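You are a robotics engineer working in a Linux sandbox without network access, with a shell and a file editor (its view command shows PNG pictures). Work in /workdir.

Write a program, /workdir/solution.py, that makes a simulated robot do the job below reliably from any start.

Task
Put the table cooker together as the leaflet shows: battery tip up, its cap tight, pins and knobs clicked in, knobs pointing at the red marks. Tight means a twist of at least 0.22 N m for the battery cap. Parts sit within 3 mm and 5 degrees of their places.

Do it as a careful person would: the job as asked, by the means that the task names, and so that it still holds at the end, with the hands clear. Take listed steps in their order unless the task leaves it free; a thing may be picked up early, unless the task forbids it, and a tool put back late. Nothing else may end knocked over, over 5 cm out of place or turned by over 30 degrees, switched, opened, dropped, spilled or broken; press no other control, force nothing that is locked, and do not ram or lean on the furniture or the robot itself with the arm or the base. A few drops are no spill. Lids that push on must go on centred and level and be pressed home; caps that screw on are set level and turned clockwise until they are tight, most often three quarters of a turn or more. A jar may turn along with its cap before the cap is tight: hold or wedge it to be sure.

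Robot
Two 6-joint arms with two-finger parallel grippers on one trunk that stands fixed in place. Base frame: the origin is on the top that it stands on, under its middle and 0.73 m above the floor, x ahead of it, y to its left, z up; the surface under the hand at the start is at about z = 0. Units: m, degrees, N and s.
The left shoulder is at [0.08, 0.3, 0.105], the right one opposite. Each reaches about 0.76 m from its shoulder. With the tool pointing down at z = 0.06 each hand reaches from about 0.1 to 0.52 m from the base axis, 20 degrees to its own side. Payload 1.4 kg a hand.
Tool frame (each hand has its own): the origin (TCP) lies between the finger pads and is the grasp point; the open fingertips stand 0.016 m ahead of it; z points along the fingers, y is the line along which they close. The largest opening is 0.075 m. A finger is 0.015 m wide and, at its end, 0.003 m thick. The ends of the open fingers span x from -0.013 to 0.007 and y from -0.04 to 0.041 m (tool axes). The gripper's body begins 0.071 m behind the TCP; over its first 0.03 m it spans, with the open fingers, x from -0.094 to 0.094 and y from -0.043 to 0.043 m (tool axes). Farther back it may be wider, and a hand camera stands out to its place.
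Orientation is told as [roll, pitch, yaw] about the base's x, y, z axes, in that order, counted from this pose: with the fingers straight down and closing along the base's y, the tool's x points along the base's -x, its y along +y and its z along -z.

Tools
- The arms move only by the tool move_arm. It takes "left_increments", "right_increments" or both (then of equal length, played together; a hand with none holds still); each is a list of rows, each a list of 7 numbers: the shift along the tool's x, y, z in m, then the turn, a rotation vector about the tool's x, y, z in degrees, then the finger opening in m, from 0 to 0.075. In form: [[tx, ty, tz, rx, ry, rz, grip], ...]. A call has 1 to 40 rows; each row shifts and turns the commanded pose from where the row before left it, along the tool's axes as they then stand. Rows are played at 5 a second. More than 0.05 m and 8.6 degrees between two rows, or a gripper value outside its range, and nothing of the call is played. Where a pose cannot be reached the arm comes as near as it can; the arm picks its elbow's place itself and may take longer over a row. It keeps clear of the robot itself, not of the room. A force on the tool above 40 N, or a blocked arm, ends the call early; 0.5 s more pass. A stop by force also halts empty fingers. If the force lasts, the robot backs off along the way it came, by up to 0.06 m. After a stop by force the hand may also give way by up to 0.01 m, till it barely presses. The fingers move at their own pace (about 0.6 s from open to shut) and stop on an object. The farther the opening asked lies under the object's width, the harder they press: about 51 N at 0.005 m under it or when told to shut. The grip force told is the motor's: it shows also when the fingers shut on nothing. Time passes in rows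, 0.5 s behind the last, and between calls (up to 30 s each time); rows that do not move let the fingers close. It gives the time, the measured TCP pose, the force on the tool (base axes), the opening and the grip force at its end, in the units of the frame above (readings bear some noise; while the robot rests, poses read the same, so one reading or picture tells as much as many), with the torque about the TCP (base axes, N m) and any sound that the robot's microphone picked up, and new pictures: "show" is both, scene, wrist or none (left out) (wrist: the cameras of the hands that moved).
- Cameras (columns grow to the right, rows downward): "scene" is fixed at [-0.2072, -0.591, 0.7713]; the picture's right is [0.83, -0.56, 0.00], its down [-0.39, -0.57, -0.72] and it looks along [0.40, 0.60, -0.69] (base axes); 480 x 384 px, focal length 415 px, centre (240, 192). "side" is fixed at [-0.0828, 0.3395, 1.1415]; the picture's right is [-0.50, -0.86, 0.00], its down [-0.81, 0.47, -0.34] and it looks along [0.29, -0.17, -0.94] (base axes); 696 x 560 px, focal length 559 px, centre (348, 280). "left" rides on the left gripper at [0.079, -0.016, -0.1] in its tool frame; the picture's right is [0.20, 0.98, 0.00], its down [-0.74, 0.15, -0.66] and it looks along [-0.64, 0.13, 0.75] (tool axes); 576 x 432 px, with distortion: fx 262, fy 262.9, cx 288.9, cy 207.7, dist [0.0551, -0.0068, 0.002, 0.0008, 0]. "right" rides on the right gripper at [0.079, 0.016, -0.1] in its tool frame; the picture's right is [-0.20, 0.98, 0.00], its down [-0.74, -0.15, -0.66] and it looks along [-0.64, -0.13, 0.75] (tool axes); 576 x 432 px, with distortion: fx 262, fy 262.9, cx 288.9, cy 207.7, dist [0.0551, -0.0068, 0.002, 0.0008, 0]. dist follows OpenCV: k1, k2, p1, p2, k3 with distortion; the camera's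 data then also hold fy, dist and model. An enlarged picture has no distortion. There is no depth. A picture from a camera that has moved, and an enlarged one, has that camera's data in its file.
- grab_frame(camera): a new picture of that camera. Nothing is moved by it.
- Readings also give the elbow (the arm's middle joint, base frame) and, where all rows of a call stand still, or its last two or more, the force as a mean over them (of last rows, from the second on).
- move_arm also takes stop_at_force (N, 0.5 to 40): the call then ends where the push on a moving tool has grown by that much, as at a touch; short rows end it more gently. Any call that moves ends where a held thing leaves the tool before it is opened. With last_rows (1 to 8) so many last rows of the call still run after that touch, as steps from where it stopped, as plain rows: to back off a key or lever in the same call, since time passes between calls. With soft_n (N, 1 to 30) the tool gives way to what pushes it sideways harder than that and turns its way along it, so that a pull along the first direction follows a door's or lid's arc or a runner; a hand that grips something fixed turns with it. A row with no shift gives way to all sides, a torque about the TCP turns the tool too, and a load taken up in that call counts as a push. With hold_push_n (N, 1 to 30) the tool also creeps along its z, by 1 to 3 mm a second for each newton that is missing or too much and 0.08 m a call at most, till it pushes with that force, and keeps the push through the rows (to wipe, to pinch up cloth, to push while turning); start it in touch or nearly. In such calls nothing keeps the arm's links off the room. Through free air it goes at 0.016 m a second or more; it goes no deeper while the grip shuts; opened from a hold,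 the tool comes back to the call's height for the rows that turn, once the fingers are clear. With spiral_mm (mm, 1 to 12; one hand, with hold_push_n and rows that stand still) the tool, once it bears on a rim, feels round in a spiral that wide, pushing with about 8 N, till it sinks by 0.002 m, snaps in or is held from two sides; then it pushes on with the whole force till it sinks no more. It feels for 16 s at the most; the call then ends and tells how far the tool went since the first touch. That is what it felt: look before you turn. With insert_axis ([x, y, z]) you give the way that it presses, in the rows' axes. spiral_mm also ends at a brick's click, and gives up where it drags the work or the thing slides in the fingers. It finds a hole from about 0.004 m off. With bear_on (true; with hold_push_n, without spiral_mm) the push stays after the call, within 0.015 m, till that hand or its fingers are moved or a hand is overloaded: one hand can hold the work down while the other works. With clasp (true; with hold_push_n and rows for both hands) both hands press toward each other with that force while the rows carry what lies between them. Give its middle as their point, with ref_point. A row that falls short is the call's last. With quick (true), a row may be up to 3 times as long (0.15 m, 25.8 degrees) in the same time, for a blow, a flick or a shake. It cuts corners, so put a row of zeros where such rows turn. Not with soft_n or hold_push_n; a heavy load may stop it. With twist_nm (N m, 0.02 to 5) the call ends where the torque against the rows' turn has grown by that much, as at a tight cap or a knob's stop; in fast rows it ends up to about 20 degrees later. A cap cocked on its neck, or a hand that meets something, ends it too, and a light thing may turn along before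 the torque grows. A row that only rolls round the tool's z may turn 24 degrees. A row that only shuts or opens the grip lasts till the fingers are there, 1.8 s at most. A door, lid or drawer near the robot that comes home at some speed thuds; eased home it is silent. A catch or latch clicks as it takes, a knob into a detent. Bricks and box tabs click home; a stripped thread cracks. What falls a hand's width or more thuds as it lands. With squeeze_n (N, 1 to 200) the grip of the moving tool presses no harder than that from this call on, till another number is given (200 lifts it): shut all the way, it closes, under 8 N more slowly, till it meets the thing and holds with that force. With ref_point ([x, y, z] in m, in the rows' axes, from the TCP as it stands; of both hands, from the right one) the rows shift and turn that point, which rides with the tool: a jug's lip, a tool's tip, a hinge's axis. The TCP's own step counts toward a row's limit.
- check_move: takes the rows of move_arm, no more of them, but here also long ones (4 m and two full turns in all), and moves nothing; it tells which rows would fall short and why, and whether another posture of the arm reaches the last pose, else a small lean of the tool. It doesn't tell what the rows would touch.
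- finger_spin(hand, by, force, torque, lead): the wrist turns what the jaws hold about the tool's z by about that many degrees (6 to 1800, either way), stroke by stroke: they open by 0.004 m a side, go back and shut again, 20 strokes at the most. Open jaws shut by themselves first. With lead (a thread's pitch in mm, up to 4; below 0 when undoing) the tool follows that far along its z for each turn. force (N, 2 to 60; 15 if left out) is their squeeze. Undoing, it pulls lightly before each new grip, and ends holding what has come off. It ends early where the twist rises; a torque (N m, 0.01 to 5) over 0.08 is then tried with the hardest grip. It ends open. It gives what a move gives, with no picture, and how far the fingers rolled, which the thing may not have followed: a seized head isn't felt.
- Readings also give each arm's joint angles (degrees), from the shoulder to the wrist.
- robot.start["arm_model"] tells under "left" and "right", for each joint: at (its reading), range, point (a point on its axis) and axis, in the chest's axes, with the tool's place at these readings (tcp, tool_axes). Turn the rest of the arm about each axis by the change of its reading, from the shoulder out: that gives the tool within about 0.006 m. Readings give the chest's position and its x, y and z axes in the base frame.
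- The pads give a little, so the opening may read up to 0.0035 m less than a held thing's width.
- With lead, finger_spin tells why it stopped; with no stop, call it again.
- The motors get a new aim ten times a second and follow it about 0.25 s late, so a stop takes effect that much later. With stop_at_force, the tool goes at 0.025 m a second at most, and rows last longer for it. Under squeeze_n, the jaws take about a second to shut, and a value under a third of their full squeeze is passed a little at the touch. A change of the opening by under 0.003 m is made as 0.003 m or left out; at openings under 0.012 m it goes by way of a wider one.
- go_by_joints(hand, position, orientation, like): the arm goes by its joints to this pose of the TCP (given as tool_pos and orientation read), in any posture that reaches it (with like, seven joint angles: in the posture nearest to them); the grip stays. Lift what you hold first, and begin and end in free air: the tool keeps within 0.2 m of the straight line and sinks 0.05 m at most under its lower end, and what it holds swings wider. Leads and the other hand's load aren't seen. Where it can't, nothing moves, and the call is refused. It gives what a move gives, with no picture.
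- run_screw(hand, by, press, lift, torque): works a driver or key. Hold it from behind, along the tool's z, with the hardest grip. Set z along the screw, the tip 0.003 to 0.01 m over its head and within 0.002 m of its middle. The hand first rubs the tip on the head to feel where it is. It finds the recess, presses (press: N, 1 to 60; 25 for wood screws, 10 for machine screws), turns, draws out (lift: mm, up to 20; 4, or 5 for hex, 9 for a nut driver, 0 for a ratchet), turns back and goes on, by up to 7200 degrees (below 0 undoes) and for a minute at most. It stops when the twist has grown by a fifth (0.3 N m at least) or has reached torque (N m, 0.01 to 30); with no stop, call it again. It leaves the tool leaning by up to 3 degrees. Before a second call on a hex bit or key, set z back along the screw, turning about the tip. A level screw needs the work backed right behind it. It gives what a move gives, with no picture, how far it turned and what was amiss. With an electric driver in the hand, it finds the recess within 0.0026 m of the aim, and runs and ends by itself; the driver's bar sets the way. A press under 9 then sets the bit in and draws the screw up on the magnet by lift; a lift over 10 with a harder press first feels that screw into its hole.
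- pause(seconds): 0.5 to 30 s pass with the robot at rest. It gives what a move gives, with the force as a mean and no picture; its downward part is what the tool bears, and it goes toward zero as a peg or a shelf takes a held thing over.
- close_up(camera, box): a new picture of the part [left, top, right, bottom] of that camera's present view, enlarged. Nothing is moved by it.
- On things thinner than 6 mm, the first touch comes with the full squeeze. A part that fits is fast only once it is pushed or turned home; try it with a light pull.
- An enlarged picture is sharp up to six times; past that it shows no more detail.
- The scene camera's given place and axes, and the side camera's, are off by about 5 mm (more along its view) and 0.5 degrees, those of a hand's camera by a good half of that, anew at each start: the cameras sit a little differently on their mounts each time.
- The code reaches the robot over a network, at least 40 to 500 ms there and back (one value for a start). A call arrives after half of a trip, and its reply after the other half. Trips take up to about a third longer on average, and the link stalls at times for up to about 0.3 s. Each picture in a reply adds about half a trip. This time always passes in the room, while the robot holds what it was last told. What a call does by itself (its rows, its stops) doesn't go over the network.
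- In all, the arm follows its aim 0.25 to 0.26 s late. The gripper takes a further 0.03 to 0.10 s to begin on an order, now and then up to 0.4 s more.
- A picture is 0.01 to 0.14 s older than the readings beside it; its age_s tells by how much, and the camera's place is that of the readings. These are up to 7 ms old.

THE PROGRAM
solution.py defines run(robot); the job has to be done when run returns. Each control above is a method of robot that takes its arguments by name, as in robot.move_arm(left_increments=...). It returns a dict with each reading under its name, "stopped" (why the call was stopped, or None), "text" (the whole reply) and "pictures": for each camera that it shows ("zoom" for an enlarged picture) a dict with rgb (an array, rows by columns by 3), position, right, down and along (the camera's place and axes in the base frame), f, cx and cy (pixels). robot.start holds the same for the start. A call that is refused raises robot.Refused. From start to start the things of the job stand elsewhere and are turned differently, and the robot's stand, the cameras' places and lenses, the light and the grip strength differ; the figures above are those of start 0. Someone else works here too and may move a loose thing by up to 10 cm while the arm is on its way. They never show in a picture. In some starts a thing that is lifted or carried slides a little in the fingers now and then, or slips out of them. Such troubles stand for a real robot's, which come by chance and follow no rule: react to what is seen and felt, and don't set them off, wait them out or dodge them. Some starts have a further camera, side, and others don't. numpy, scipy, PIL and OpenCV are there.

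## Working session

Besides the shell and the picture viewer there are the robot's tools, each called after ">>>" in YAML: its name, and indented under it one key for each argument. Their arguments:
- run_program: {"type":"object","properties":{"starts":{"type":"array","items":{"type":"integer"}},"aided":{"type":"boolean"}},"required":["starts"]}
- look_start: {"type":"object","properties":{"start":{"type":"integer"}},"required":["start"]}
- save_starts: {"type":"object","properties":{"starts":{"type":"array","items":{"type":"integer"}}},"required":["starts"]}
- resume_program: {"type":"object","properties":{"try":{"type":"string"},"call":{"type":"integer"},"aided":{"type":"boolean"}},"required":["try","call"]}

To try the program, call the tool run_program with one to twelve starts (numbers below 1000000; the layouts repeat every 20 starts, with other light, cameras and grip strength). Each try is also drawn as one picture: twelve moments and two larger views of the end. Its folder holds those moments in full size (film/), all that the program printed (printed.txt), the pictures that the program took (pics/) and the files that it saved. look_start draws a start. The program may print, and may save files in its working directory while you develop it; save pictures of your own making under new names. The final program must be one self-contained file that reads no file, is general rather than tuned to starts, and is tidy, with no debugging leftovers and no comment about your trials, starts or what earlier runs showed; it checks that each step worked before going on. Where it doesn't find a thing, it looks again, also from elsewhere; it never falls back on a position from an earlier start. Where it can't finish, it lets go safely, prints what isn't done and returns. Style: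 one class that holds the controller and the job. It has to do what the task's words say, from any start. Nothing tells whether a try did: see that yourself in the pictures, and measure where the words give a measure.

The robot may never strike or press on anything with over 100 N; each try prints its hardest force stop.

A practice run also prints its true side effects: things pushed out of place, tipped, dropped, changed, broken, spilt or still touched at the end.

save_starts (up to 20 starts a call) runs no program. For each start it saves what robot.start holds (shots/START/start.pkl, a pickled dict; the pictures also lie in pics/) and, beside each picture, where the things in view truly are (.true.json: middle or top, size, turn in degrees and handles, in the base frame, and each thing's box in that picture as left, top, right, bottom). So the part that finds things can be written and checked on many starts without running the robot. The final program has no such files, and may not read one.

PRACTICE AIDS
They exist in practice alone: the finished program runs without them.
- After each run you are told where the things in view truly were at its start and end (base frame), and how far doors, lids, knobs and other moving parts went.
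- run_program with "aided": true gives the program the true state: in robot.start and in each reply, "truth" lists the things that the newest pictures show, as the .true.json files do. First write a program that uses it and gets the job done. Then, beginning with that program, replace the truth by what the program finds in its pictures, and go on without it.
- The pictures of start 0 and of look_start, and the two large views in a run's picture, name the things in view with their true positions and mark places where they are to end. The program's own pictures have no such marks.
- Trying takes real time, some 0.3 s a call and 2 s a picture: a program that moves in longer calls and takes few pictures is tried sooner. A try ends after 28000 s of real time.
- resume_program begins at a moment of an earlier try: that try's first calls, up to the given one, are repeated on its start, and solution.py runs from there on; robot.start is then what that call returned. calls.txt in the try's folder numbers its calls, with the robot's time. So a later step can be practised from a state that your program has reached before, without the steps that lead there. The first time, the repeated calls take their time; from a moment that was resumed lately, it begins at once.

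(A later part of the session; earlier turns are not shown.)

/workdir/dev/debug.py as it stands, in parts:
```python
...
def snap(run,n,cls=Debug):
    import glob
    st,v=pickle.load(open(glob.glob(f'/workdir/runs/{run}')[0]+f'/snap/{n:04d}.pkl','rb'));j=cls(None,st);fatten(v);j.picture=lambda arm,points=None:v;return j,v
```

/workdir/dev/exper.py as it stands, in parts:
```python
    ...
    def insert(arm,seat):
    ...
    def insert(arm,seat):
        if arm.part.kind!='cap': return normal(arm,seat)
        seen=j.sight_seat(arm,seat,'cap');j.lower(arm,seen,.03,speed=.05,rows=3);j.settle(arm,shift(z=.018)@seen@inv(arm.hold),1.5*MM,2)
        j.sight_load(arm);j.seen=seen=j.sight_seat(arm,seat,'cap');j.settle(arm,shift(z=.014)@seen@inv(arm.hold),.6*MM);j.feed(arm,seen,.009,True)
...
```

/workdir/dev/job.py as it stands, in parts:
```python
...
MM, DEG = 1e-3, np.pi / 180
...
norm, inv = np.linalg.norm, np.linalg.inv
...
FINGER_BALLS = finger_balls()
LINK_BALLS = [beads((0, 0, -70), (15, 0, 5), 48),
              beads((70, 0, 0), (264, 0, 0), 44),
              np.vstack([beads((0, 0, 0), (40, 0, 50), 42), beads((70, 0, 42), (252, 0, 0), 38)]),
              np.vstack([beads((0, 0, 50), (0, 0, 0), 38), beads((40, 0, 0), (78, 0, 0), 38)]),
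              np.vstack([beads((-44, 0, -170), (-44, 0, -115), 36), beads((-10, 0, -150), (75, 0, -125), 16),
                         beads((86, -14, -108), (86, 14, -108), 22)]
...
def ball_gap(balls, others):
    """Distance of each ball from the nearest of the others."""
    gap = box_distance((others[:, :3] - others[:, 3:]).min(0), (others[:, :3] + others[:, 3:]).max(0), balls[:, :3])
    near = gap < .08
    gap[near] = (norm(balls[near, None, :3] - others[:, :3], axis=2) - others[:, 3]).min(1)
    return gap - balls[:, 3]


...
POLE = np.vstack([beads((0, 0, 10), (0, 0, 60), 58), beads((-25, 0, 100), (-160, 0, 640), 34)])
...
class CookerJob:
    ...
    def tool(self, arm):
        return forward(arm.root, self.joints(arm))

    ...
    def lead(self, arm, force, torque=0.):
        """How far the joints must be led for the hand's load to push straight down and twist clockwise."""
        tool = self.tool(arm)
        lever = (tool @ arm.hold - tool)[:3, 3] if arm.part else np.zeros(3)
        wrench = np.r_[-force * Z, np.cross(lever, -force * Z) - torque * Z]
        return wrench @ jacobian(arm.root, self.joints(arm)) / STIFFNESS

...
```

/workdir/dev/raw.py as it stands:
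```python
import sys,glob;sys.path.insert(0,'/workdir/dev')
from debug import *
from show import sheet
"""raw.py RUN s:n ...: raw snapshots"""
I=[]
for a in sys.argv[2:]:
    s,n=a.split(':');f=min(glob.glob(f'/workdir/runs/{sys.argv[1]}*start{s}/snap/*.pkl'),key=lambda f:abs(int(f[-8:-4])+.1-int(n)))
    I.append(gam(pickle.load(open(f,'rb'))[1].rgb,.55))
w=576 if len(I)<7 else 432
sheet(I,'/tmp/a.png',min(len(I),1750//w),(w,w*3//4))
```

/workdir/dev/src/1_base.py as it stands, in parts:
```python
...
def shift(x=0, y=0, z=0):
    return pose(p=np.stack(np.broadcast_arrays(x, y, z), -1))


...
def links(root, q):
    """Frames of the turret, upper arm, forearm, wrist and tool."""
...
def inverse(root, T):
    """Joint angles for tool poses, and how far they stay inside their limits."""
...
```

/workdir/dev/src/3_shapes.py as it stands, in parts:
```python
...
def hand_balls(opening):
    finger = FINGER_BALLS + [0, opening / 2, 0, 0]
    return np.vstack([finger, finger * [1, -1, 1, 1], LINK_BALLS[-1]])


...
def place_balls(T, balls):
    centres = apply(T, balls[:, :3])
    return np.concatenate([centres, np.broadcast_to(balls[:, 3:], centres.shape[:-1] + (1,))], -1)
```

```bash
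cd /workdir/dev; python lg.py '018*56' 152 166 -v | cut -c1-150;  python lg.py '018*56' 273 476 -v | grep -v "^[0-9]* match" | grep -v "settle" | cut -c1-130 | head -130; python raw.py 018 56:160 56:165 56:277 56:290 56:291 56:359 56:372 56:445 56:467
```

```text
152 < search None
152 > fit_part battery[375.2 -115.3 0.0 yaw 0.0 tilt 0.0] 
152 PLAN battery left final=True c3.0 t-30 [375.2 -115.3 0.0 yaw -170.0 tilt 0.0] -> [429.7 247.4 14.5 yaw -129.3 tilt 0.0]
156 match battery v156 merit 0.67 score 0.70
156 < sight_part [378.5 -114.3 2.9 yaw 0.0 tilt 0.4]
158 settle x2 [1.17 -0.58 -2.61 -0.11 0.09 -0.04]
159 settle x1 [2.06 1.53 -2.34 -0.46 0.2 -0.32]
160 match battery v160 merit 0.62 score 0.80
160 < sight_part [379.0 -114.6 4.5 yaw -0.0 tilt 0.9]
161 settle x1 [0.17 -0.25 0.21 -0.06 -0.13 0.1 ]
162 grip 0.0 32.1 53.1
163 STOPPED stopped in row 9 (left hand): the held thing left the tool; the commanded pose is now the measured one
163 ! pick: RuntimeError('the left arm was held up: stopped in row 9 (left hand): the held thing left the tool; the commanded pose is now the measured
163 ! advance: RuntimeError('the left arm was held up: stopped in row 9 (left hand): the held thing left the tool; the commanded pose is now the measu
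163 > recover 
165 > search arr(200, 304) (battery) 

273 TRIAL builtin -1 3 [-0.8 2. 53.3] [-1.3 2.6 49.5] [-1.9 2.9 48.9] 
274 < sight_seat [430.7 247.1 11.7 yaw -129.2 tilt 0.2]
275 lower 69.0 -> 67.9 [1.51 1.22 67.88 0.65 -0.38 -0.1 ] F [-2.9, 2.3, -2.1]
278 load change [-0.55 -0.35 0.05 -0.37 0.56 0.19] vs plan (tool) [-9.89 1.52 -5.05] opening 32.1
279 < sight_seat [431.4 248.4 15.9 yaw -129.5 tilt 0.2]
283 lower 49.0 -> 48.4 [0.79 -0.77 48.41 -0.22 -0.22 -0.14] F [-1.1, 0.2, -1.0]
284 lower 46.4 -> 47.9 [1.29 -1.08 47.93 -0.14 -0.12 -0.2 ] F [-1.1, 0.3, 3.0]
287 < feel_round 0.0476
288 lower 45.6 -> 47.9 [1.7 -0.27 47.89 -0.06 0.18 -0.44] F [0.3, -0.4, 2.7]
288 > touch_up left 0.003109 
290 load change [0.6 0.73 -3.09 0.6 -0.69 -0.13] vs plan (tool) [-10.41 2.09 -5.52] opening 32.1
291 < sight_seat [432.4 247.0 12.5 yaw -129.3 tilt 0.1]
295 lower 49.0 -> 52.1 [0.83 0.22 52.08 0.37 0.19 -0.07] F [-1.1, 1.1, -1.5]
296 lower 50.1 -> 51.5 [0.67 -0.58 51.53 -0.18 -0.01 0.16] F [-0.3, -0.1, 1.8]
299 < feel_round 0.05088
300 lower 48.9 -> 51.0 [2.59 -0.46 51.04 -0.03 -0.12 -0.08] F [-2.9, 1.6, 0.1]
300 > touch_up left -4.223e-05 
303 load change [-0.51 -0.77 0.07 -0.8 0.51 -0. ] vs plan (tool) [-10.01 1.32 -5.19] opening 32.1
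304 < sight_seat [431.3 247.3 15.4 yaw -129.5 tilt 0.5]
308 lower 49.0 -> 49.7 [0.4 1.27 49.75 0.32 -0.07 0.05] F [-0.9, 0.4, -2.6]
309 lower 47.7 -> 48.8 [0.75 1.03 48.83 0.48 -0.17 0.22] F [0.2, -1.9, 3.1]
310 lower 46.8 -> 48.8 [0.44 0.86 48.77 0.4 0.04 -0. ] F [0.2, -0.5, 0.9]
313 < feel_round 0.04851
314 lower 46.5 -> 48.5 [1.78 -0.32 48.52 0.23 -0.16 -0.19] F [-2.1, 1.4, 0.2]
314 > touch_up left 0.002473 
314 ! insert: RuntimeError('the battery does not go in')
314 ! put: RuntimeError('the battery does not go in')
314 ! advance: RuntimeError('the battery does not go in')
314 > recover 
321 load change [-6.49 -1.86 -1.78 -1.99 6.59 0.26] vs plan (tool) [-4.65 -0.64 -1.62] opening 32.1
325 load change [2.84 -1.24 0.13 -1.19 -2.95 -3.73] vs plan (tool) [-6.95 -1.88 -3.28] opening 32.1
328 lower 6.0 -> 5.8 [2. 0.04 5.83 0.09 -0.31 0.12] F [-0.9, 0.8, -1.3]
329 lower 2.0 -> 2.7 [1.6 -0.24 2.67 0.06 -0.12 -0.09] F [0.4, -0.6, -1.8]
330 lower -2.0 -> 1.8 [0.82 -1.08 1.77 -0.18 0.34 -0.1 ] F [-1.6, 0.4, -0.3]
332 grip 40.0 40.1 0.1
333 PLAN battery left final=True c1.9 t20 [100.0 60.0 0.0 yaw -150.0 tilt 0.0] -> [429.7 247.4 14.5 yaw 0.7 tilt 0.0]
338 < sight_part [98.2 63.9 1.3 yaw 40.0 tilt 1.2]
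342 < sight_part [100.0 63.4 1.4 yaw 40.0 tilt 1.4]
344 grip 0.0 32.0 52.8
346 load change [1.61 0.72 1.06 0.7 -0.19 0. ] vs plan (tool) [-1.57 0.54 -0.48] opening 31.8
346 < pick True
350 load change [-0.23 -0.14 -0.12 -0.24 0.38 -0. ] vs plan (tool) [-1.3 0.4 -0.44] opening 31.8
351 < sight_seat [430.2 246.5 14.9 yaw 0.9 tilt 0.2]
352 lower 69.0 -> 66.9 [-5.43 -1.09 66.89 0.09 0.9 -0.27] F [-4.6, -0.2, -4.3]
355 load change [-1.54 -0.24 0.37 -0.17 0.96 -0. ] vs plan (tool) [0.01 0.16 -1.32] opening 31.8
356 < sight_seat [430.4 244.9 14.6 yaw 0.6 tilt 0.4]
360 lower 49.0 -> 49.9 [-0.42 -0.28 49.89 0.11 0.03 0.02] F [0.0, -0.3, -2.7]
361 lower 47.9 -> 40.7 [-2.15 -0.83 40.69 0.17 1.03 -0.06] F [-2.0, 1.0, -3.9]
362 lower 25.7 -> 18.8 [-1.74 -0.1 18.78 0.08 1.03 0.01] F [-1.0, 0.1, -2.4]
363 lower 3.8 -> 2.8 [-1.1 -0.08 2.79 0.01 0.23 -0.02] F [0.1, 0.5, -0.1]
364 lower -1.0 -> 2.8 [-0.65 0.86 2.79 0.12 -0.07 0.02] F [-1.1, 0.2, 1.7]
367 < feel_round 0.002539
368 lower -1.0 -> 2.7 [0.04 0.12 2.69 0.11 -0.07 0.02] F [-0.9, 0.4, 1.4]
371 load change [1.53 0.25 -0.33 0.2 -1.05 0. ] vs plan (tool) [-1.3 0.41 -0.47] opening 31.8
372 < sight_seat [430.2 244.3 14.7 yaw 0.5 tilt 0.3]
376 lower 49.0 -> 51.0 [-2.89 -0.38 50.95 -0.02 0.05 -0.08] F [-5.4, 0.5, -4.4]
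377 lower 49.0 -> 50.7 [-2.93 -0.28 50.65 -0.13 0.34 -0.02] F [1.7, 0.2, 2.3]
380 < feel_round 0.05069
381 lower 48.7 -> 50.6 [-2.27 0.15 50.59 -0.03 -0.06 0.22] F [-3.3, -0.8, 0.4]
381 > touch_up left 0.0004128 
383 load change [0.43 -0.05 -0.6 -0.12 0.16 -0. ] vs plan (tool) [-1.3 0.32 -0.27] opening 31.8
384 < sight_seat [438.7 245.2 14.7 yaw 0.6 tilt 0.2]
388 lower 49.0 -> 51.0 [-1.39 -0.06 51.04 -0.07 -0.12 -0.15] F [-0.4, 0.6, -1.6]
389 lower 49.0 -> 50.8 [-1.61 -0.17 50.77 -0.26 0.07 -0.22] F [-1.0, 0.6, 1.6]
392 < feel_round 0.05066
393 lower 48.7 -> 50.8 [-1.28 -0.27 50.83 -0.26 -0.13 -0.12] F [1.3, -0.3, 3.3]
393 > touch_up left 0.0001669 
393 ! insert: RuntimeError('the battery does not go in')
393 ! put: RuntimeError('the battery does not go in')
393 ! advance: RuntimeError('the battery does not go in')
393 > recover 
399 load change [-0.29 -0.06 -4.11 -0.08 0.66 0. ] vs plan (tool) [0.48 0.26 3.28] opening 31.8
401 lower 6.0 -> 5.9 [-0.97 -0.16 5.89 0. 0.3 -0.11] F [-1.1, -1.5, -2.4]
402 lower 2.0 -> 0.8 [-0.72 -1.21 0.85 -0.09 0.4 -0.24] F [0.7, 2.1, -0.4]
403 lower -2.0 -> 0.4 [0.22 -1.07 0.38 0.01 -0.3 -0.1 ] F [-0.9, -1.8, -1.1]
404 lower -6.0 -> 0.1 [0.94 -0.45 0.12 -0.16 -0.5 -0.06] F [0.1, -0.3, 0.8]
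406 grip 40.0 39.8 0.0
407 PLAN battery left final=True c1.9 t20 [180.0 660.0 0.0 yaw 90.0 tilt 0.0] -> [429.7 247.4 14.5 yaw 0.7 tilt 0.0]
411 < sight_part [183.3 659.9 -0.4 yaw 80.0 tilt 0.9]
415 < sight_part [182.0 661.5 0.0 yaw 80.0 tilt 1.1]
418 grip 0.0 32.0 53.5
420 load change [-0.78 0.92 0.11 0.82 0.22 0. ] vs plan (tool) [0.15 0.87 -0.54] opening 32.0
420 < pick True
424 load change [-0.29 -0.16 0.23 -0.21 0.04 -0. ] vs plan (tool) [0.34 0.7 -0.86] opening 32.0
425 < sight_seat [429.4 243.6 14.8 yaw 0.3 tilt 0.4]
426 lower 69.0 -> 67.9 [-5.55 0.98 67.94 0.51 0.72 0.44] F [-4.7, -0.7, -4.0]
429 load change [-0.82 -0.05 0.13 0.01 0.62 -0. ] vs plan (tool) [1.07 0.65 -1.27] opening 32.0
430 < sight_seat [430.2 244.6 14.8 yaw 0.6 tilt 0.4]
434 lower 49.0 -> 48.3 [-0.14 -0.28 48.3 0.09 0.02 0.02] F [0.1, -0.3, -1.9]
435 lower 46.3 -> 38.0 [-0.97 0.82 38.04 0.33 1.03 0.11] F [-0.9, 0.7, -2.1]
436 lower 23.0 -> 15.8 [-0.5 0.32 15.79 -0.04 0.71 0.18] F [-0.2, 0.3, -2.7]
437 lower 0.8 -> 2.3 [0.31 1.28 2.3 0.1 -0.08 0.02] F [-1.2, -1.8, 1.0]
438 lower -1.0 -> 2.2 [0.43 1.28 2.23 0.1 -0.18 0.12] F [0.6, -1.1, 4.1]
441 < feel_round 0.002093
442 lower -1.0 -> 2.1 [1.18 0.56 2.15 0.12 -0.58 0.02] F [0.3, 0.3, 1.9]
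444 grip 40.0 39.9 0.1
446 < sight_seat [429.9 245.4 14.6 yaw 0.6 tilt 0.2]
447 < check_seat fit(0.69 )
447 > fit_part cap[442.2 -66.6 0.0 yaw -0.0 tilt 0.0] 
447 PLAN cap left final=True c1.2 t-20 [442.2 -66.6 0.0 yaw -160.0 tilt 0.0] -> [429.7 247.4 57.0 yaw -119.3 tilt 0.0]
451 < sight_part [441.3 -67.3 1.7 yaw -0.0 tilt 0.2]
455 < sight_part [443.1 -66.5 2.2 yaw -0.0 tilt 0.6]
458 grip 0.0 44.9 53.1
460 load change [2.73 0.19 1.08 -0.47 -0.32 0.04] vs plan (tool) [-1.71 0.16 -2.44] opening 44.9
460 < pick True
461 REALIGN [-0.27 0.28 -1.7 0.47 -0.08 -0.32]
464 load change [0.18 0.3 -0.8 1.73 0.2 -0.05] vs plan (tool) [-2.16 0.45 -1.75] opening 44.9
465 < sight_seat [429.6 248.5 56.9 yaw -119.3 tilt 0.2]
466 lower 27.0 -> 30.4 [-0.96 -0.41 30.39 0.34 0.62 -0. ] F [-1.8, 0.9, -0.5]
469 load change [-0.04 -0.1 0.24 -0.48 -0.11 0. ] vs plan (tool) [-2.04 0.34 -1.96] opening 44.9
470 < sight_seat [429.8 247.5 56.9 yaw -119.5 tilt 0.3]
472 lower 7.0 -> 7.3 [-0.11 -0.2 7.27 -0.07 0. -0.13] F [1.3, -0.9, 0.4]
473 lower 5.3 -> 6.7 [0.44 -0.65 6.73 0.31 0.1 -0.06] F [-3.4, 1.7, 1.6]
475 ! feel_round: Quit('real time limit')
475 ! feed: Quit('real time limit')
475 ! insert: Quit('real time limit')
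475 ! put: Quit('real time limit')
475 ! advance: Quit('real time limit')
475 ! fit_part: Quit('real time limit')
475 Traceback (most recent call last):
```

View /tmp/a.png

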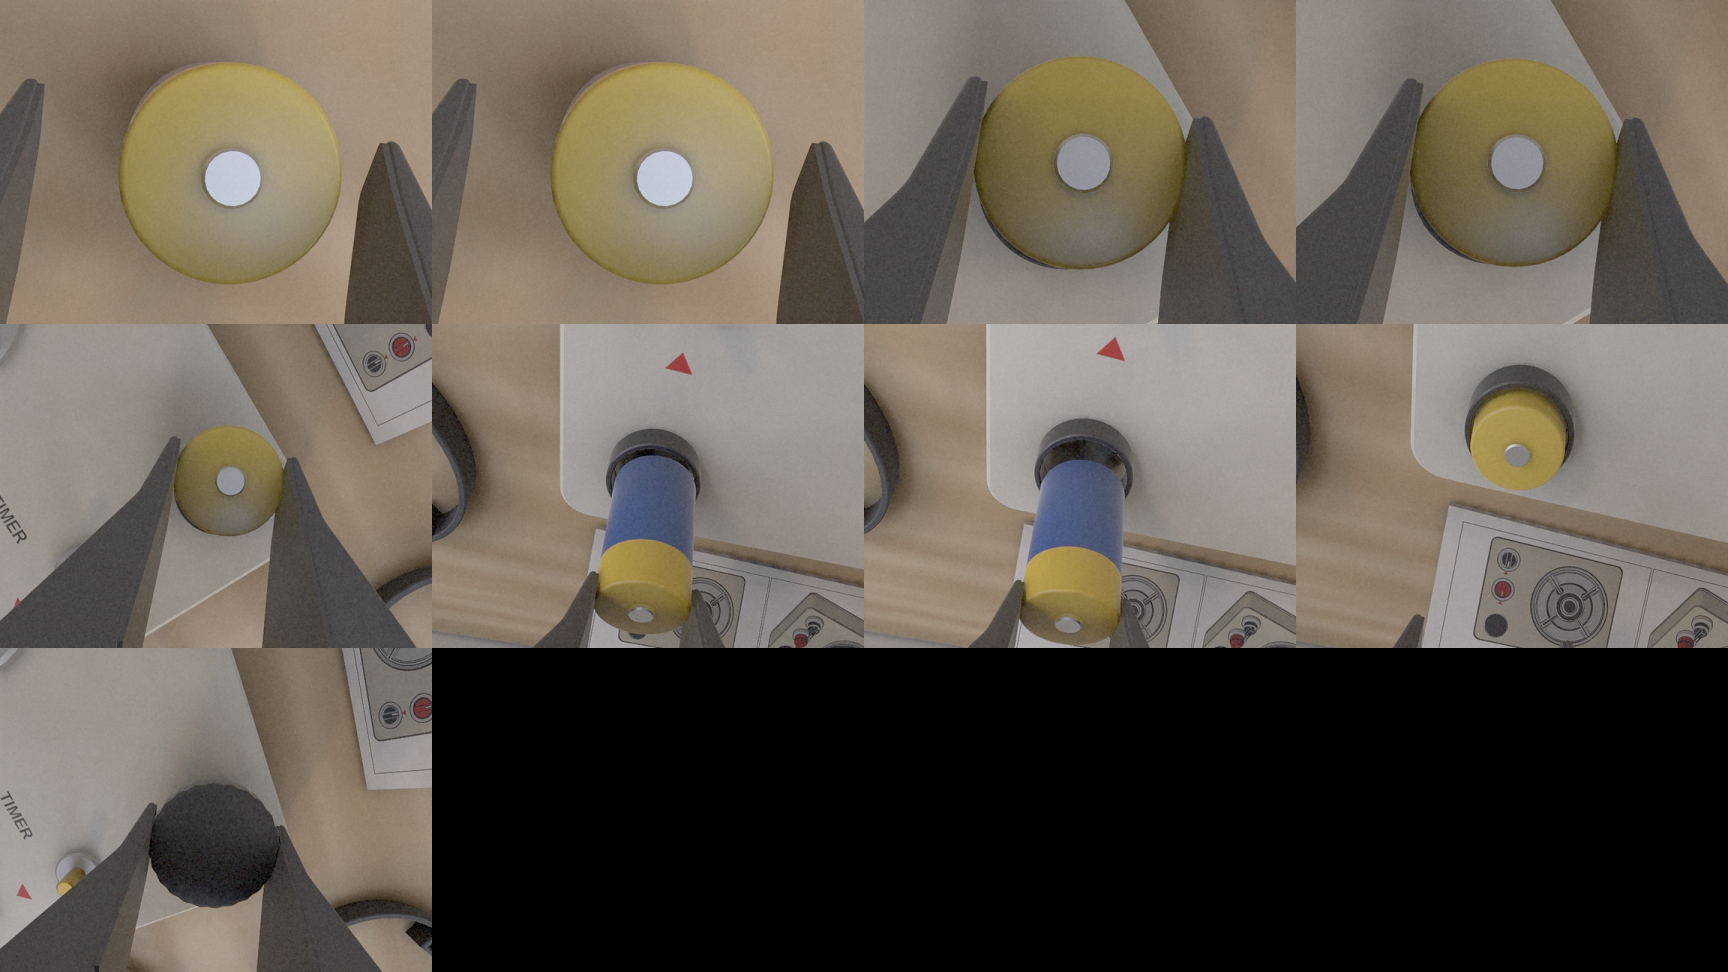

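```bash
cd /workdir/dev; grep -h "out of reach" ../runs/01[678]*/log.txt | grep EXTRA | cut -c1-420 | awk '{k=$0; gsub(/[0-9.]+/,"",k); if(!(k in s)){s[k]=1; print}}' | head -12; python lg.py '018*57' 378 404 -v | cut -c1-200; grep REALIGN ../runs/018_start57/log.txt
```

```text
 310     EXTRA {'left hand out of reach, approached as far as the arm can': "row 4 (row 4: the arm would meet the robot's body; short by 0.003 m and 1.0 degrees)"}
 319    EXTRA {'left hand out of reach, approached as far as the arm can': "row 2 (row 2: the arm would meet the robot's body; short by 0.005 m and 1.0 degrees)"}
 329   EXTRA {'left hand out of reach, approached as far as the arm can': "row 2 (row 2: the arm would meet the robot's body; short by 0.01 m and 2.0 degrees)", 'stops so far': '1, the hardest at 51 N'}
 330    EXTRA {'left hand out of reach, approached as far as the arm can': "row 2 (row 2: the arm would meet the robot's body; short by 0.004 m and 3.0 degrees)", 'stops so far': '1, the hardest at 51 N'}
 115     EXTRA {'left hand out of reach, approached as far as the arm can': "row 2 (row 2: the arm would meet the robot's body; short by 0.003 m and 1.0 degrees)", 'head pan, tilt': [4.7, 58.7]}
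 134     EXTRA {'right hand out of reach, approached as far as the arm can': 'row 2 (row 2: the arm would meet the other arm; short by 0.004 m and 0.0 degrees)', 'head pan, tilt': [4.7, 58.7]}
 144      EXTRA {'right hand out of reach, approached as far as the arm can': 'row 2 (row 2: the arm would meet the other arm; short by 0.026 m and 3.0 degrees)', 'head pan, tilt': [4.7, 58.7]}
 152      EXTRA {'right hand out of reach, approached as far as the arm can': 'row 17 (row 17: joint 6 at its end (1 is at the shoulder); short by 0.009 m and 2.0 degrees)', 'head pan, tilt': [4.7, 58.7]}
 162       EXTRA {'right hand out of reach, approached as far as the arm can': 'row 2 (row 2: the arm would meet the other arm; short by 0.028 m and 1.0 degrees)', 'head pan, tilt': [4.7, 58.7]}
 165   EXTRA {'right hand out of reach, approached as far as the arm can': 'row 2 (row 2: the arm would meet the other arm; short by 0.006 m and 3.0 degrees)', 'head pan, tilt': [4.7, 58.7]}
 325      EXTRA {'right hand out of reach, approached as far as the arm can': "row 1 (row 1: the arm would meet the robot's body; short by 0.004 m and 1.0 degrees)", 'head pan, tilt': [4.7, 58.7]}
 329    EXTRA {'right hand out of reach, approached as far as the arm can': 'row 1 (row 1: the arm would meet the other arm; short by 0.013 m and 3.0 degrees)', 'head pan, tilt': [4.7, 58.7]}
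379 settle x2 [-0.92 -0.34 1.6 0.09 0.39 0.14]
380 match white pin v380 merit 0.67 score 0.87
380 load change [0.11 0.1 -0.06 0.19 -0.26 -0. ] vs plan (tool) [0.59 0.03 -0.9 ] opening 9.4
381 < sight_seat [264.2 333.1 61.0 yaw 157.3 tilt 0.4]
383 settle x2 [0.08 0.11 -0.73 -0.22 0.05 -0.23]
384 lower 7.0 -> 8.8 [-0.56 0.15 8.83 -0.12 0.49 -0.21] F [0.1, -1.9, 0.0]
385 lower 6.8 -> 7.9 [-1.22 2.9 7.92 0.37 0.54 -0.51] F [1.2, -1.1, 0.7]
386 lower 5.9 -> 7.1 [-1.06 2.24 7.13 0.59 0.57 -0.23] F [0.9, -1.4, 2.4]
387 bear (np.int64(8),) F [1.4, 2.0, 4.7] T [-0.13, -0.15, -0.03] at [263.49 329.37 66.45] lead [0.32 0.39 1.56 1.08 -6.32 0.12]
388 bear (np.int64(13),) F [5.4, -2.8, 9.6] T [-0.19, 0.01, 0.08] at [262.59 328.12 65.36] lead [0.15 1.02 2.45 1.87 -11. 0.25]
389 EXTRA {'left OOR': "row 1 (row 1: the arm would meet the robot's body; short by 0.007 m and 2.0 degrees)"}
389 ! press: RuntimeError('the left arm was held up: out of reach')
389 ! insert: RuntimeError('the left arm was held up: out of reach')
389 ! put: RuntimeError('the left arm was held up: out of reach')
389 ! advance: RuntimeError('the left arm was held up: out of reach')
389 > recover 
391 EXTRA {'left OOR': "row 1 (row 1: the arm would meet the robot's body; short by 0.005 m and 1.0 degrees)"}
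395 match white pin v395 merit 0.78 score 0.90
395 load change [-0.13 0.07 -0.59 -0.04 0.05 0. ] vs plan (tool) [0.27 0.1 -0.38] opening 9.4
397 settle x2 [1.96 0.9 -0.59 0.1 -0.36 0.06]
398 lower 6.0 -> 5.2 [5.22 1.33 0.34 -0.12 0.26 -0.13] F [-0.9, 1.8, -0.9]
399 lower 2.0 -> 4.1 [4.07 -0.27 0.04 -0.05 -0.03 0.01] F [1.7, 0.6, 1.1]
400 lower -2.0 -> 3.9 [3.86 0.24 -0.96 -0.03 -0.43 0.01] F [-0.5, 0.9, 1.9]
402 grip 18.0 17.5 0.0
403 PLAN white pin left final=True c4.7 t-45 [296.4 46.0 5.5 yaw -43.4 tilt 90.0] -> [264.3 331.4 62.0 yaw 157.4 tilt 0.0]
```

```bash
cd /workdir/dev; sed -n 1,94p src/3_shapes.py; cat src/8_search.py
```

```text
# ---------------------------------------------------------------- the things

TOP = 56
COPPER_SOCKET, WHITE_SOCKET = (-26, 26), (-26, -26)
NECK, TIMER, GAS = (66.1, -137), (-4, -137), (-62, -137)
LEDGES = [(-76, -96), (-35, -105), (30, -105), (76, -92), (-33, -155), (30, -153), (-77, 70), (77, 70)]


def cooker_shape():
    """Origin on the table under the burner, x toward the gas inlet."""
    solids = [block(slab((-100, 100), (-177, 93), (8, TOP), 14, 1.5), 'light'),
              turned(tube(0, 46, TOP, TOP + 5, 1.55), 'light'),
              turned(tube(0, 6.9, TOP + 5, TOP + 30.8, 1.2), 'brass'),
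              turned(tube(17.1, 19.45, TOP, TOP + 9.2, .45), 'dark', NECK)]
    for at, colour in ((COPPER_SOCKET, 'copper'), (WHITE_SOCKET, 'light')):
        solids.append(turned(tube(3.05, 6.95, TOP + 5, TOP + 15, .8, .85), colour, at))
    for x, y in (TIMER, GAS):
        solids += [turned(tube(0, 11, TOP, TOP + 4, 1), 'light', (x, y)),
                   turned(tube(0, 3.9, TOP + 4, TOP + 21.9, .8), 'brass', (x, y)),
                   patch([(x + 23.1, y), (x + 29.1, y - 4.8), (x + 29.1, y + 4.8)], TOP, 'red')]
    return solids


def guard_shape():
    solids = [turned(tube(66.4, 70.5, 0, 22), 'dark')]
    for T in turn(2, np.arange(4) * np.pi / 2):
        slot = apply(T, box((53.6, 64.2), (-3.3, 3.3), (0, 0)))
        solids += [block(apply(T, box((50, 66.9), (-7.5, 7.5), (0, 22))), 'dark'),
                   patch(slot[:, :2], 22, 'dark')]
    return solids


def rest_shape():
    """Origin under the tenon, x along the arm."""
    side = plate([(-7.7, 15.2), (10.7, 15.2), (10.5, 42.5), (30.2, 48.9), (30.2, 56), (-4.4, 56), (-9.4, 51)], 3, .8)
    leg, arm = [block(np.vstack(side[i]), 'dark') for i in ([0, 1, 2, 5, 6], [2, 3, 4, 5])]
    return joined(leg, arm) + [block(box((-5, 5), (-3, 3), (0, 15.3)), 'dark')]


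def knob_shape(colour):
    """x along the white stripe."""
    return [turned(tube(0, 16, 0, 11.7, .9), colour), turned(tube(0, 15.2, 11.7, 13.7, .5, 0, .5), colour),
            block(box((-14.8, 14.8), (-4.5, 4.5), (11.6, 26.7), 1.45), colour),
            patch(list(product((2.9, 13.65), (-1.4, 1.4))), 26.7, 'light')]


def pin_shape(colour, tip, length):
    return [turned([(0, 0), (2.2, 0), (3, .8), (3, 9), (0, 9)], None),
            turned(tube(0, 5.5, 9, 29.2, .8, 0, .8), colour), turned(tube(0, tip, 29.2, length), None)]


SHAPES = {
    'cooker': cooker_shape(),
    'rack': [block(slab((-154.7, 79.2), (-47.3, 16.5), (0, 18.7), 5.5, .85), 'brown')],
    'drip pan': [turned([(47.15, 0), (73.1, 0), (73.1, 9.6), (79.5, 18), (78.2, 18), (72.4, 9.6),
                         (72.4, 1.3), (47.15, 1.3)], 'light')],
    'copper pin': pin_shape('copper', 2.4, 36.8),
    'white pin': pin_shape('light', 1, 34.8),
    'burner head': [turned([(7.45, 0), (27, 0), (28, 1), (28, 15), (27, 16), (20, 16), (20, 19.3),
                            (19.3, 20), (17.7, 20), (17, 19.3), (17, 16), (8.45, 16), (7.45, 15)], 'light')],
    'flame ring': [turned(tube(20.3, 28.8, 0, 12, .85, .85, .9), 'brass')],
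    'crown': [turned(tube(7.45, 13, 0, 22, .8, .8, .8), 'brass')],
    'ring cover': [turned([(18.5, 5), (28, 5), (29.5, 6.5), (29.5, 10.5), (28, 12), (18.5, 12), (17, 10.5), (17, 6.5)], 'dark'),
                   turned(tube(17, 19.5, 0, 5), 'dark')],
    'crown cover': [turned(tube(0, 14.5, 6, 14, 1.5, 0, 1.5), 'dark'), turned(tube(0, 6.75, 0, 6), 'dark')],
    'wind guard': guard_shape(),
    'pot rest': rest_shape(),
    'battery': [turned(tube(0, 16.5, 0, 42), 'blue'), turned(tube(0, 16.5, 42, 59, .5), 'brass'),
                turned(tube(0, 4.5, 59, 61), None)],
    'cap': [turned(tube(0, 23.05, 0, 18, .9), 'dark')],
    'collar': [turned(tube(11.55, 22, 0, 8, 1.8), 'light', smooth=(2, 3))],
    'black knob': knob_shape('dark'),
    'red knob': knob_shape('red'),
}
RACK_PITCH = 38 * MM
RACK_SLOTS = shift((np.arange(4) - 1.5) * RACK_PITCH, 0, 4 * MM) @ turn(2, -np.pi / 2)
FULL_RACK = SHAPES['rack'] + [solid for T in RACK_SLOTS for solid in moved(SHAPES['pot rest'], T)]

# The leaflet's steps: each part with its seat on the cooker (x, y, z in mm, and its turn in degrees).
STEPS = [('drip pan', 0, 0, TOP, 0), ('copper pin', *COPPER_SOCKET, 62, 0), ('white pin', *WHITE_SOCKET, 62, 0),
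         ('burner head', 0, 0, 61, 0), ('flame ring', 0, 0, 77, 0), ('crown', 0, 0, 77, 0),
         ('ring cover', 0, 0, 84, 0), ('crown cover', 0, 0, 93, 0), ('wind guard', 0, 0, 57.3, 45),
         *[('pot rest', -61.2 * np.cos(a * DEG), -61.2 * np.sin(a * DEG), 64, a) for a in (45, 135, -135, -45)],
         ('battery', *NECK, 14.5, 0), ('cap', *NECK, TOP + 1, 0), ('collar', *TIMER, TOP, 0), ('collar', *GAS, TOP, 0),
         ('black knob', *GAS, 64.5, 0), ('red knob', *TIMER, 64.5, 0)]
PINS, KNOBS = ('copper pin', 'white pin'), ('black knob', 'red knob')
LOOSE = ('drip pan', 'wind guard', 'pot rest')
TURN_STEP = {'wind guard': 90, 'pot rest': 360, 'black knob': 360, 'red knob': 360}


def symmetries(kind, T):
    """The poses that leave a part as it is at T."""
    step = TURN_STEP.get(kind, 10)
    return T @ turn(2, np.arange(0, 360, step) * DEG)
    # ------------------------------------------------------------ finding the things

    def open_table(self, view, screened=True):
        """Mask of the pixels in which nothing that is known hides the table."""
        pixels = grid((1.5, view.size[0]), (1.5, view.size[1]), 3)[..., :2]
        points = on_level(view, pixels, 3 * MM).reshape(-1, 3)
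        free = apply(inv(self.room.T), points)[:, 0] > (-TABLE_DEPTH if self.room.screens else -.74)
        free[free] = self.visible(view.arm, view.reading + view.arm.zero, points[free], screened=screened)
        free = cv2.erode(free.reshape(pixels.shape[:2]).T.astype(np.uint8), np.ones((3, 3)))
        return cv2.resize(free, view.size, interpolation=cv2.INTER_NEAREST)

    def add_to_chart(self, view):
        """Enter a wide view in the chart of the table; tells how sharply it shows each cell, and which are wood."""
        rays = CELLS - view.T[:3, 3]
        pixels = project(view, rays @ view.T[:3, :3])
        shown = inside(view, pixels, 4) & (sample(self.open_table(view, False), pixels) > 0)
        sharpness = shown * -rays[..., 2] / norm(rays, axis=2) ** 3 * .3 ** 2
        wood, blue = colour_at(view, pixels) == 0, sample(shades(view)[..., 2], pixels) - view.wood[2]
        self.chart += sharpness[..., None] ** 2 * np.stack([np.ones_like(blue), wood, blue], -1)
        return sharpness, wood

    def redraw_chart(self):
        """Chart all wide views anew; tells which cells are still worth a look."""
        self.chart[:], interest = 0, 1
        for view in self.wide_views:
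            view.T = forward(view.arm.root, view.reading + view.arm.zero) @ view.arm.mount
            sharpness, wood = self.add_to_chart(view)
            interest = interest * np.exp(-3 * sharpness * cv2.erode(wood.astype(np.uint8), np.ones((3, 3))))
        return interest

    def measure_room(self):
        """Find the walls and the leaflets in the chart."""
        weight = self.chart[..., 0] + 1e-9
        corner = find_corner(self.chart[..., 2] / weight, weight > 1e-4)
        if corner is not None:
            paper = np.where(weight > 1e-4, 1 - self.chart[..., 1] / weight, .8)
            self.room.T, self.room.screens = corner, WALLS + find_leaflets(paper, corner, self.cooker.T)

    def measure_clutter(self):
        """For each cell, the distance to what stands on the table and is no part of the job."""
        self.redraw_chart()
        self.measure_room()
        self.room.solids = self.room.screens or self.room.solids
        weight, wood, _ = np.moveaxis(self.chart, -1, 0)
        strange, cells = (weight > .01) & (wood < .15 * weight), CELLS.reshape(-1, 3)
        for solids, T in [(self.room.solids, self.room.T)] + [(SHAPES[t.kind], t.T) for t in self.things()]:
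            strange &= (distance(solids, apply(inv(T), cells)) > .022).reshape(strange.shape)
        strange &= CELLS[..., 0] > self.room.T[0, 3] - TABLE_DEPTH
        strange = cv2.morphologyEx(strange.astype(np.uint8), cv2.MORPH_OPEN, np.ones((4, 4)))
        self.clutter = (np.minimum(cv2.distanceTransform(1 - strange, cv2.DIST_L2, 5), 99) - 1) * 5 * MM

    def missing(self):
        return [part for part in self.parts if part.T is None]

    def survey(self):
        """Find the walls, the rack, all parts and what else stands about."""
        interest = self.redraw_chart()
        self.measure_room()
        self.search(interest + .02, self.parts)
        self.measure_clutter()
        self.wide_views, self.headroom = [], .075

    def search(self, interest, wanted):
        """Go from view to view, the most promising first, until the wanted parts are found."""
        arm, self.examined = self.left if self.parked(self.right) else self.right, []
        for _ in range(36):
            if self.room.screens and all(part.T is not None for part in wanted):
                return
            x, y, _ = np.moveaxis(CELLS @ self.room.T[:3, :3] - self.room.T[:3, 3] @ self.room.T[:3, :3], -1, 0)
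            worth = interest / (1 + (norm(CELLS - self.cooker.T[:3, 3], axis=2) / .6) ** 8)
            worth *= (x < 0) & (y < 0) & (x > -TABLE_DEPTH) if self.room.screens else 1
            arm, q = self.best_view(worth, arm)
            if not self.visit(arm, q):
                continue
            view = self.wide_view(arm)
            sharpness, wood = self.add_to_chart(view)
            if self.clutter is None:
                self.measure_room()
            self.name_blobs(view)
            interest = interest * np.exp(-np.where(wood, 3, .8) * np.minimum(sharpness, 1))

    def best_view(self, worth, busy):
        """The arm and posture that show the most of the cells that are worth a look."""
        cells = CELLS.reshape(-1, 3)
        cells = cells[self.random.choice(len(cells), 1500, p=worth.ravel() / worth.sum())] + 2 * MM * Z
        cells = cells[in_sight([(SHAPES[t.kind], t.T) for t in self.things()] + [(BASE_PLATES, np.eye(4))]
                               + [(self.room.screens, self.room.T)], cells, 9 * Z)][:250]
        options = []
        for arm in self.arms:
            for q, eye in zip(*self.viewpoints(arm, cells, .2, .45, 45, 25)):
                rays = cells - eye[:3, 3]
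                gain = self.visible(arm, q, cells) @ np.minimum(-rays[:, 2] ** 3 / norm(rays, axis=1) ** 5 * .1, 1)
                options.append((gain * (1 if arm is busy else .6), arm, q))
        return max(options, key=lambda option: option[0])[1:]

    def name_blobs(self, view):
        """Take a closer look at the unknown patches of colour that may be missing parts."""
        labels, found = np.where(self.open_table(view), colours(view), 0), []
        if self.rack.T is None and (labels == COLOURS.index('brown')).sum() > 300:
            self.find_rack(view)
        for group in (['brass', 'blue'], ['copper', 'red'], ['dark'], ['light'], ['light', 'dark']):
            for blob in blobs(view, np.isin(labels, [COLOURS.index(c) for c in group])):
                blob.kinds = {kind for kind, (colour, width) in LOOKS.items() if colour in group
                              and .7 * width < blob.width < 1.3 * width + 7 * MM and blob.length < 1.5 * width + .06}
                found.append(blob)
        for blob in sorted(found, key=lambda blob: -blob.bare):
            wanted = blob.kinds & {part.kind for part in self.missing()}
            earlier = [seen_in is view for place, kinds, seen_in in self.examined
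                       if wanted <= kinds and norm(place - blob.centre) < .3 * blob.width + 8 * MM]
            if wanted and not any(earlier) and len(earlier) < 3:
                box = blob.centre + (.6 * blob.length + .015) * np.vstack([np.eye(3), -np.eye(3)])
                found = self.identify(self.picture(view.arm, box), blob.centre, blob.kinds)
                self.examined.append((blob.centre, set(LOOKS) if found else blob.kinds, view))
                if found:
                    self.note(found.kind, laid_down(found.kind, found.T), found.merit)

    def note(self, kind, T, merit):
        """Enter a find; of two finds in one place the better one stands."""
        for thing in self.things():
            if overlap(thing, Record(kind=kind, T=T)):
                if thing.done or thing.merit > merit:
                    return
                thing.T = None
        for part in [part for part in self.missing() if part.kind == kind][:1]:
            part.T, part.merit = T, merit

    def find_rack(self, view):
        rough = self.find_large(view, FULL_RACK, .5)
        if rough.score > .3:
            starts = rough.T @ shift(np.arange(-1, 2) * RACK_PITCH)
            close = self.picture(view.arm, np.vstack([corners(FULL_RACK, T) for T in starts]))
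            found = max((fit(close, FULL_RACK, T, upright(T), spread((9, 9, 2), (.7, .7, 4)), self.scenery(view.arm),
                             (7, 5, 3, 2, 1.3, 1)) for T in starts), key=lambda f: f.score)
            ends = apply(found.T, [(x, 0, .06) for x in 2.3 * RACK_PITCH * np.array([-1, 1])])
            if found.score > .62 and self.visible(view.arm, self.joints(view.arm), ends).all():
                self.rack.T = upright(found.T)
                for part in self.things([self.cooker, self.rack]):
                    part.T = None if overlap(part, self.rack) else part.T
                for T in self.rack.T @ RACK_SLOTS:
                    self.note('pot rest', T, 1)

    def identify(self, view, centre, kinds):
        """Which of the kinds of part lies at the centre, and how."""
        pixel, finds = project(view, apply(inv(view.T), centre)), []
        for kind in sorted(kinds):
            middles = apply(poses := lying_poses(kind), middle_of(kind)[None])[:, 0]
            guesses = [pose(p=on_level(view, pixel, middle[2]) - middle) @ T for T, middle in zip(poses, middles)]
            reach = .1 * LOOKS[kind][1] + .012
            finds.append(self.match(view, kind, guesses, reach, self.scenery(view.arm), first_sight=True))
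        best = max(finds, key=lambda found: found.merit)
        whole = inside(view, project(view, apply(inv(view.T) @ best.T, SKINS[best.kind][:, :3]))).mean()
        return best if best.merit > (.6 if best.kind in PINS else .52) and whole > .75 else None

    def match(self, view, kind, guesses, reach, scenery, doubt=None, first_sight=False):
        """The best fit of a part within reach of the guessed poses; by default it rests at their height."""
        solids, middle, eye = SHAPES[kind], middle_of(kind), view.T[:3, 3]
        scale = view.f[0] / norm(apply(guesses[0], middle) - eye)
        widths = np.maximum((7, 5, 3, 2, 1.5, 1.3), scale * (.35 if kind == 'cap' else .15) * MM)
        starts = [(score, T, guess) for guess in guesses
                  for score, T in slide(view, solids, guess, reach * scale, scenery, count=1 + (len(guesses) < 3))]
        best = Record(kind=kind, T=guesses[0], score=0, merit=0)
        for _, T, guess in sorted(starts, key=lambda start: -start[0])[:4]:
            old, ray = apply(guess, middle), apply(T, middle) - eye
            if doubt is None:
                T = pose(p=eye + ray * (old - eye)[2] / ray[2] - old) @ guess
                slack = spread((10, 10, 8 if first_sight and kind in PINS else 2.5), (.7, .7, 15),
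                               inv(T) @ pose(p=apply(T, middle)))
                slack += spread(0, (3, 3, 0), pose(p=middle)) * (kind in PINS)
                found = fit(view, solids, T, T, slack, scenery, widths)
            else:
                found = fit(view, solids, pose(p=eye + ray - old) @ guess, guess, doubt, scenery, widths)
            found.kind, found.T = kind, unturned(kind, found.T, guess)
            found.merit = found.score * np.sqrt(max(likeness(view, solids, found.T, scenery), 0 if first_sight else .6))
            best = max(best, found, key=lambda f: f.merit)
        return best
```

```bash
cd /workdir/dev; grep -n "jacobian\|\.lead(" src/*.py | cut -c1-150; cat > /tmp/t2.py <<'EOF'
import sys;sys.path.insert(0,'/workdir/dev')
from debug import *
import os;os.chdir('/tmp')
def own(j,a,q):
    fr=links(a.told_root,q);G=[place_balls(T,b) for T,b in zip(fr,LINK_BALLS[:-1]+[hand_balls(.012)])]
    out=[]
    for i in (3,4):
        for k in (0,1):
            d=norm(G[i][:,None,:3]-G[k][None,:,:3],axis=2)-G[i][:,3:]-G[k][None,:,3];out.append((i,k,round(d.min()*1e3),np.unravel_index(d.argmin(),d.shape)[0].item()-(2*len(FINGER_BALLS) if i==4 else 0)))
    return out,'pole',round(ball_gap(np.vstack(G[1:]),POLE).min()*1e3),'wrist',(fr[3][:3,3]*1e3).round(),'tcp',(fr[4][:3,3]*1e3).round()
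j,v=snap('018*57',381);a=j.left;q=a.reading;print(q/DEG)
q=inverse(a.root,shift(z=-.009)@j.tool(a))[0]-a.zero
for f in (0,8,13,18,28): print(f,(q+j.lead(a,f))/DEG,own(j,a,q+j.lead(a,f)))
j,v=snap('018*57',247);a=j.left;q=inverse(a.root,shift(z=-.009)@j.tool(a))[0]-a.zero
for f in (0,33): print('ok',f,(q+j.lead(a,f))/DEG,own(j,a,q+j.lead(a,f)))
j,v=snap('018*60',270);a=j.left
for b in a.barred: print('barred',b/DEG,own(j,a,b-a.zero))
q=inverse(a.root,shift(z=-.009)@j.tool(a))[0]-a.zero
for f in (0,18): print('ok',f,(q+j.lead(a,f))/DEG,own(j,a,q+j.lead(a,f)))
EOF
python /tmp/t2.py; grep CHECKMOVE ../runs/018_start60/log.txt
```

```text
src/1_base.py:145:def jacobian(root, q):
src/6_class.py:296:        return wrench @ jacobian(arm.root, self.joints(arm)) / STIFFNESS
src/6_class.py:303:        aims = q - arm.zero + arm.sag + slack(q) * dead_band(q[-1]) + self.lead(arm, force)
src/9b_handle.py:206:        aim = arm.reading + arm.sag + self.lead(arm, force, torque)
[  58.63  -37.18  153.15   57.5    43.51 -104.64]
0 [  58.65  -36.52  155.01   55.01   43.52 -104.61] ([(3, 0, 36, 2), (3, 1, 56, 2), (4, 0, 14, 24), (4, 1, 58, 0)], 'pole', 81, 'wrist', array([120., 398., 180.]), 'tcp', array([255., 341.,  90.]))
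8 [  58.66  -35.81  156.63   56.65   36.46 -104.6 ] ([(3, 0, 27, 2), (3, 1, 49, 2), (4, 0, 2, 24), (4, 1, 51, 0)], 'pole', 83, 'wrist', array([117., 394., 171.]), 'tcp', array([239., 338.,  63.]))
13 [  58.67  -35.37  157.64   57.68   32.05 -104.6 ] ([(3, 0, 21, 2), (3, 1, 45, 2), (4, 0, -4, 24), (4, 1, 47, 0)], 'pole', 85, 'wrist', array([115., 391., 166.]), 'tcp', array([227., 336.,  48.]))
18 [  58.67  -34.93  158.66   58.7    27.63 -104.6 ] ([(3, 0, 16, 2), (3, 1, 41, 2), (4, 0, -13, 24), (4, 1, 43, 0)], 'pole', 86, 'wrist', array([113., 388., 161.]), 'tcp', array([214., 333.,  33.]))
28 [  58.68  -34.04  160.69   60.75   18.81 -104.6 ] ([(3, 0, 5, 2), (3, 1, 33, 2), (4, 0, -30, 24), (4, 1, 35, 0)], 'pole', 89, 'wrist', array([109., 381., 152.]), 'tcp', array([186., 326.,   8.]))
ok 0 [ 69.24  -8.73 139.19  63.14  43.11 -76.02] ([(3, 0, 101, 2), (3, 1, 97, 2), (4, 0, 67, 24), (4, 1, 89, 27)], 'pole', 179, 'wrist', array([127., 476., 181.]), 'tcp', array([251., 394.,  94.]))
ok 33 [ 69.28  -5.43 143.52  53.99  14.11 -76.06] ([(3, 0, 92, 2), (3, 1, 94, 2), (4, 0, 62, 27), (4, 1, 93, 28)], 'pole', 193, 'wrist', array([126., 476., 153.]), 'tcp', array([188., 407.,   8.]))
   6 CHECKMOVE ['stopped', 'text', 'every row is in reach', 'pictures'] every row is in reach
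 231    CHECKMOVE ['stopped', 'text', 'left hand would fall short', 'pictures'] left hand would fall short: row 40 (row 40: the arm would meet the robot's body; short by 0.017 m and 0.0 degrees; no clear posture reaches the last pose from here; it does with the tool turned by [-1.0, 15.0, -1.0] degrees about the base axes)Traceback (most recent call last):
  File "/tmp/t2.py", line 16, in <module>
    j,v=snap('018*60',270);a=j.left
        ~~~~^^^^^^^^^^^^^^
  File "/workdir/dev/debug.py", line 93, in snap
    st,v=pickle.load(open(glob.glob(f'/workdir/runs/{run}')[0]+f'/snap/{n:04d}.pkl','rb'));j=cls(None,st);fatten(v);j.picture=lambda arm,points=None:v;return j,v
                     ~~~~^^^^^^^^^^^^^^^^^^^^^^^^^^^^^^^^^^^^^^^^^^^^^^^^^^^^^^^^^^^^^^^^
FileNotFoundError: [Errno 2] No such file or directory: '/workdir/runs/018_start60/snap/0270.pkl'
```

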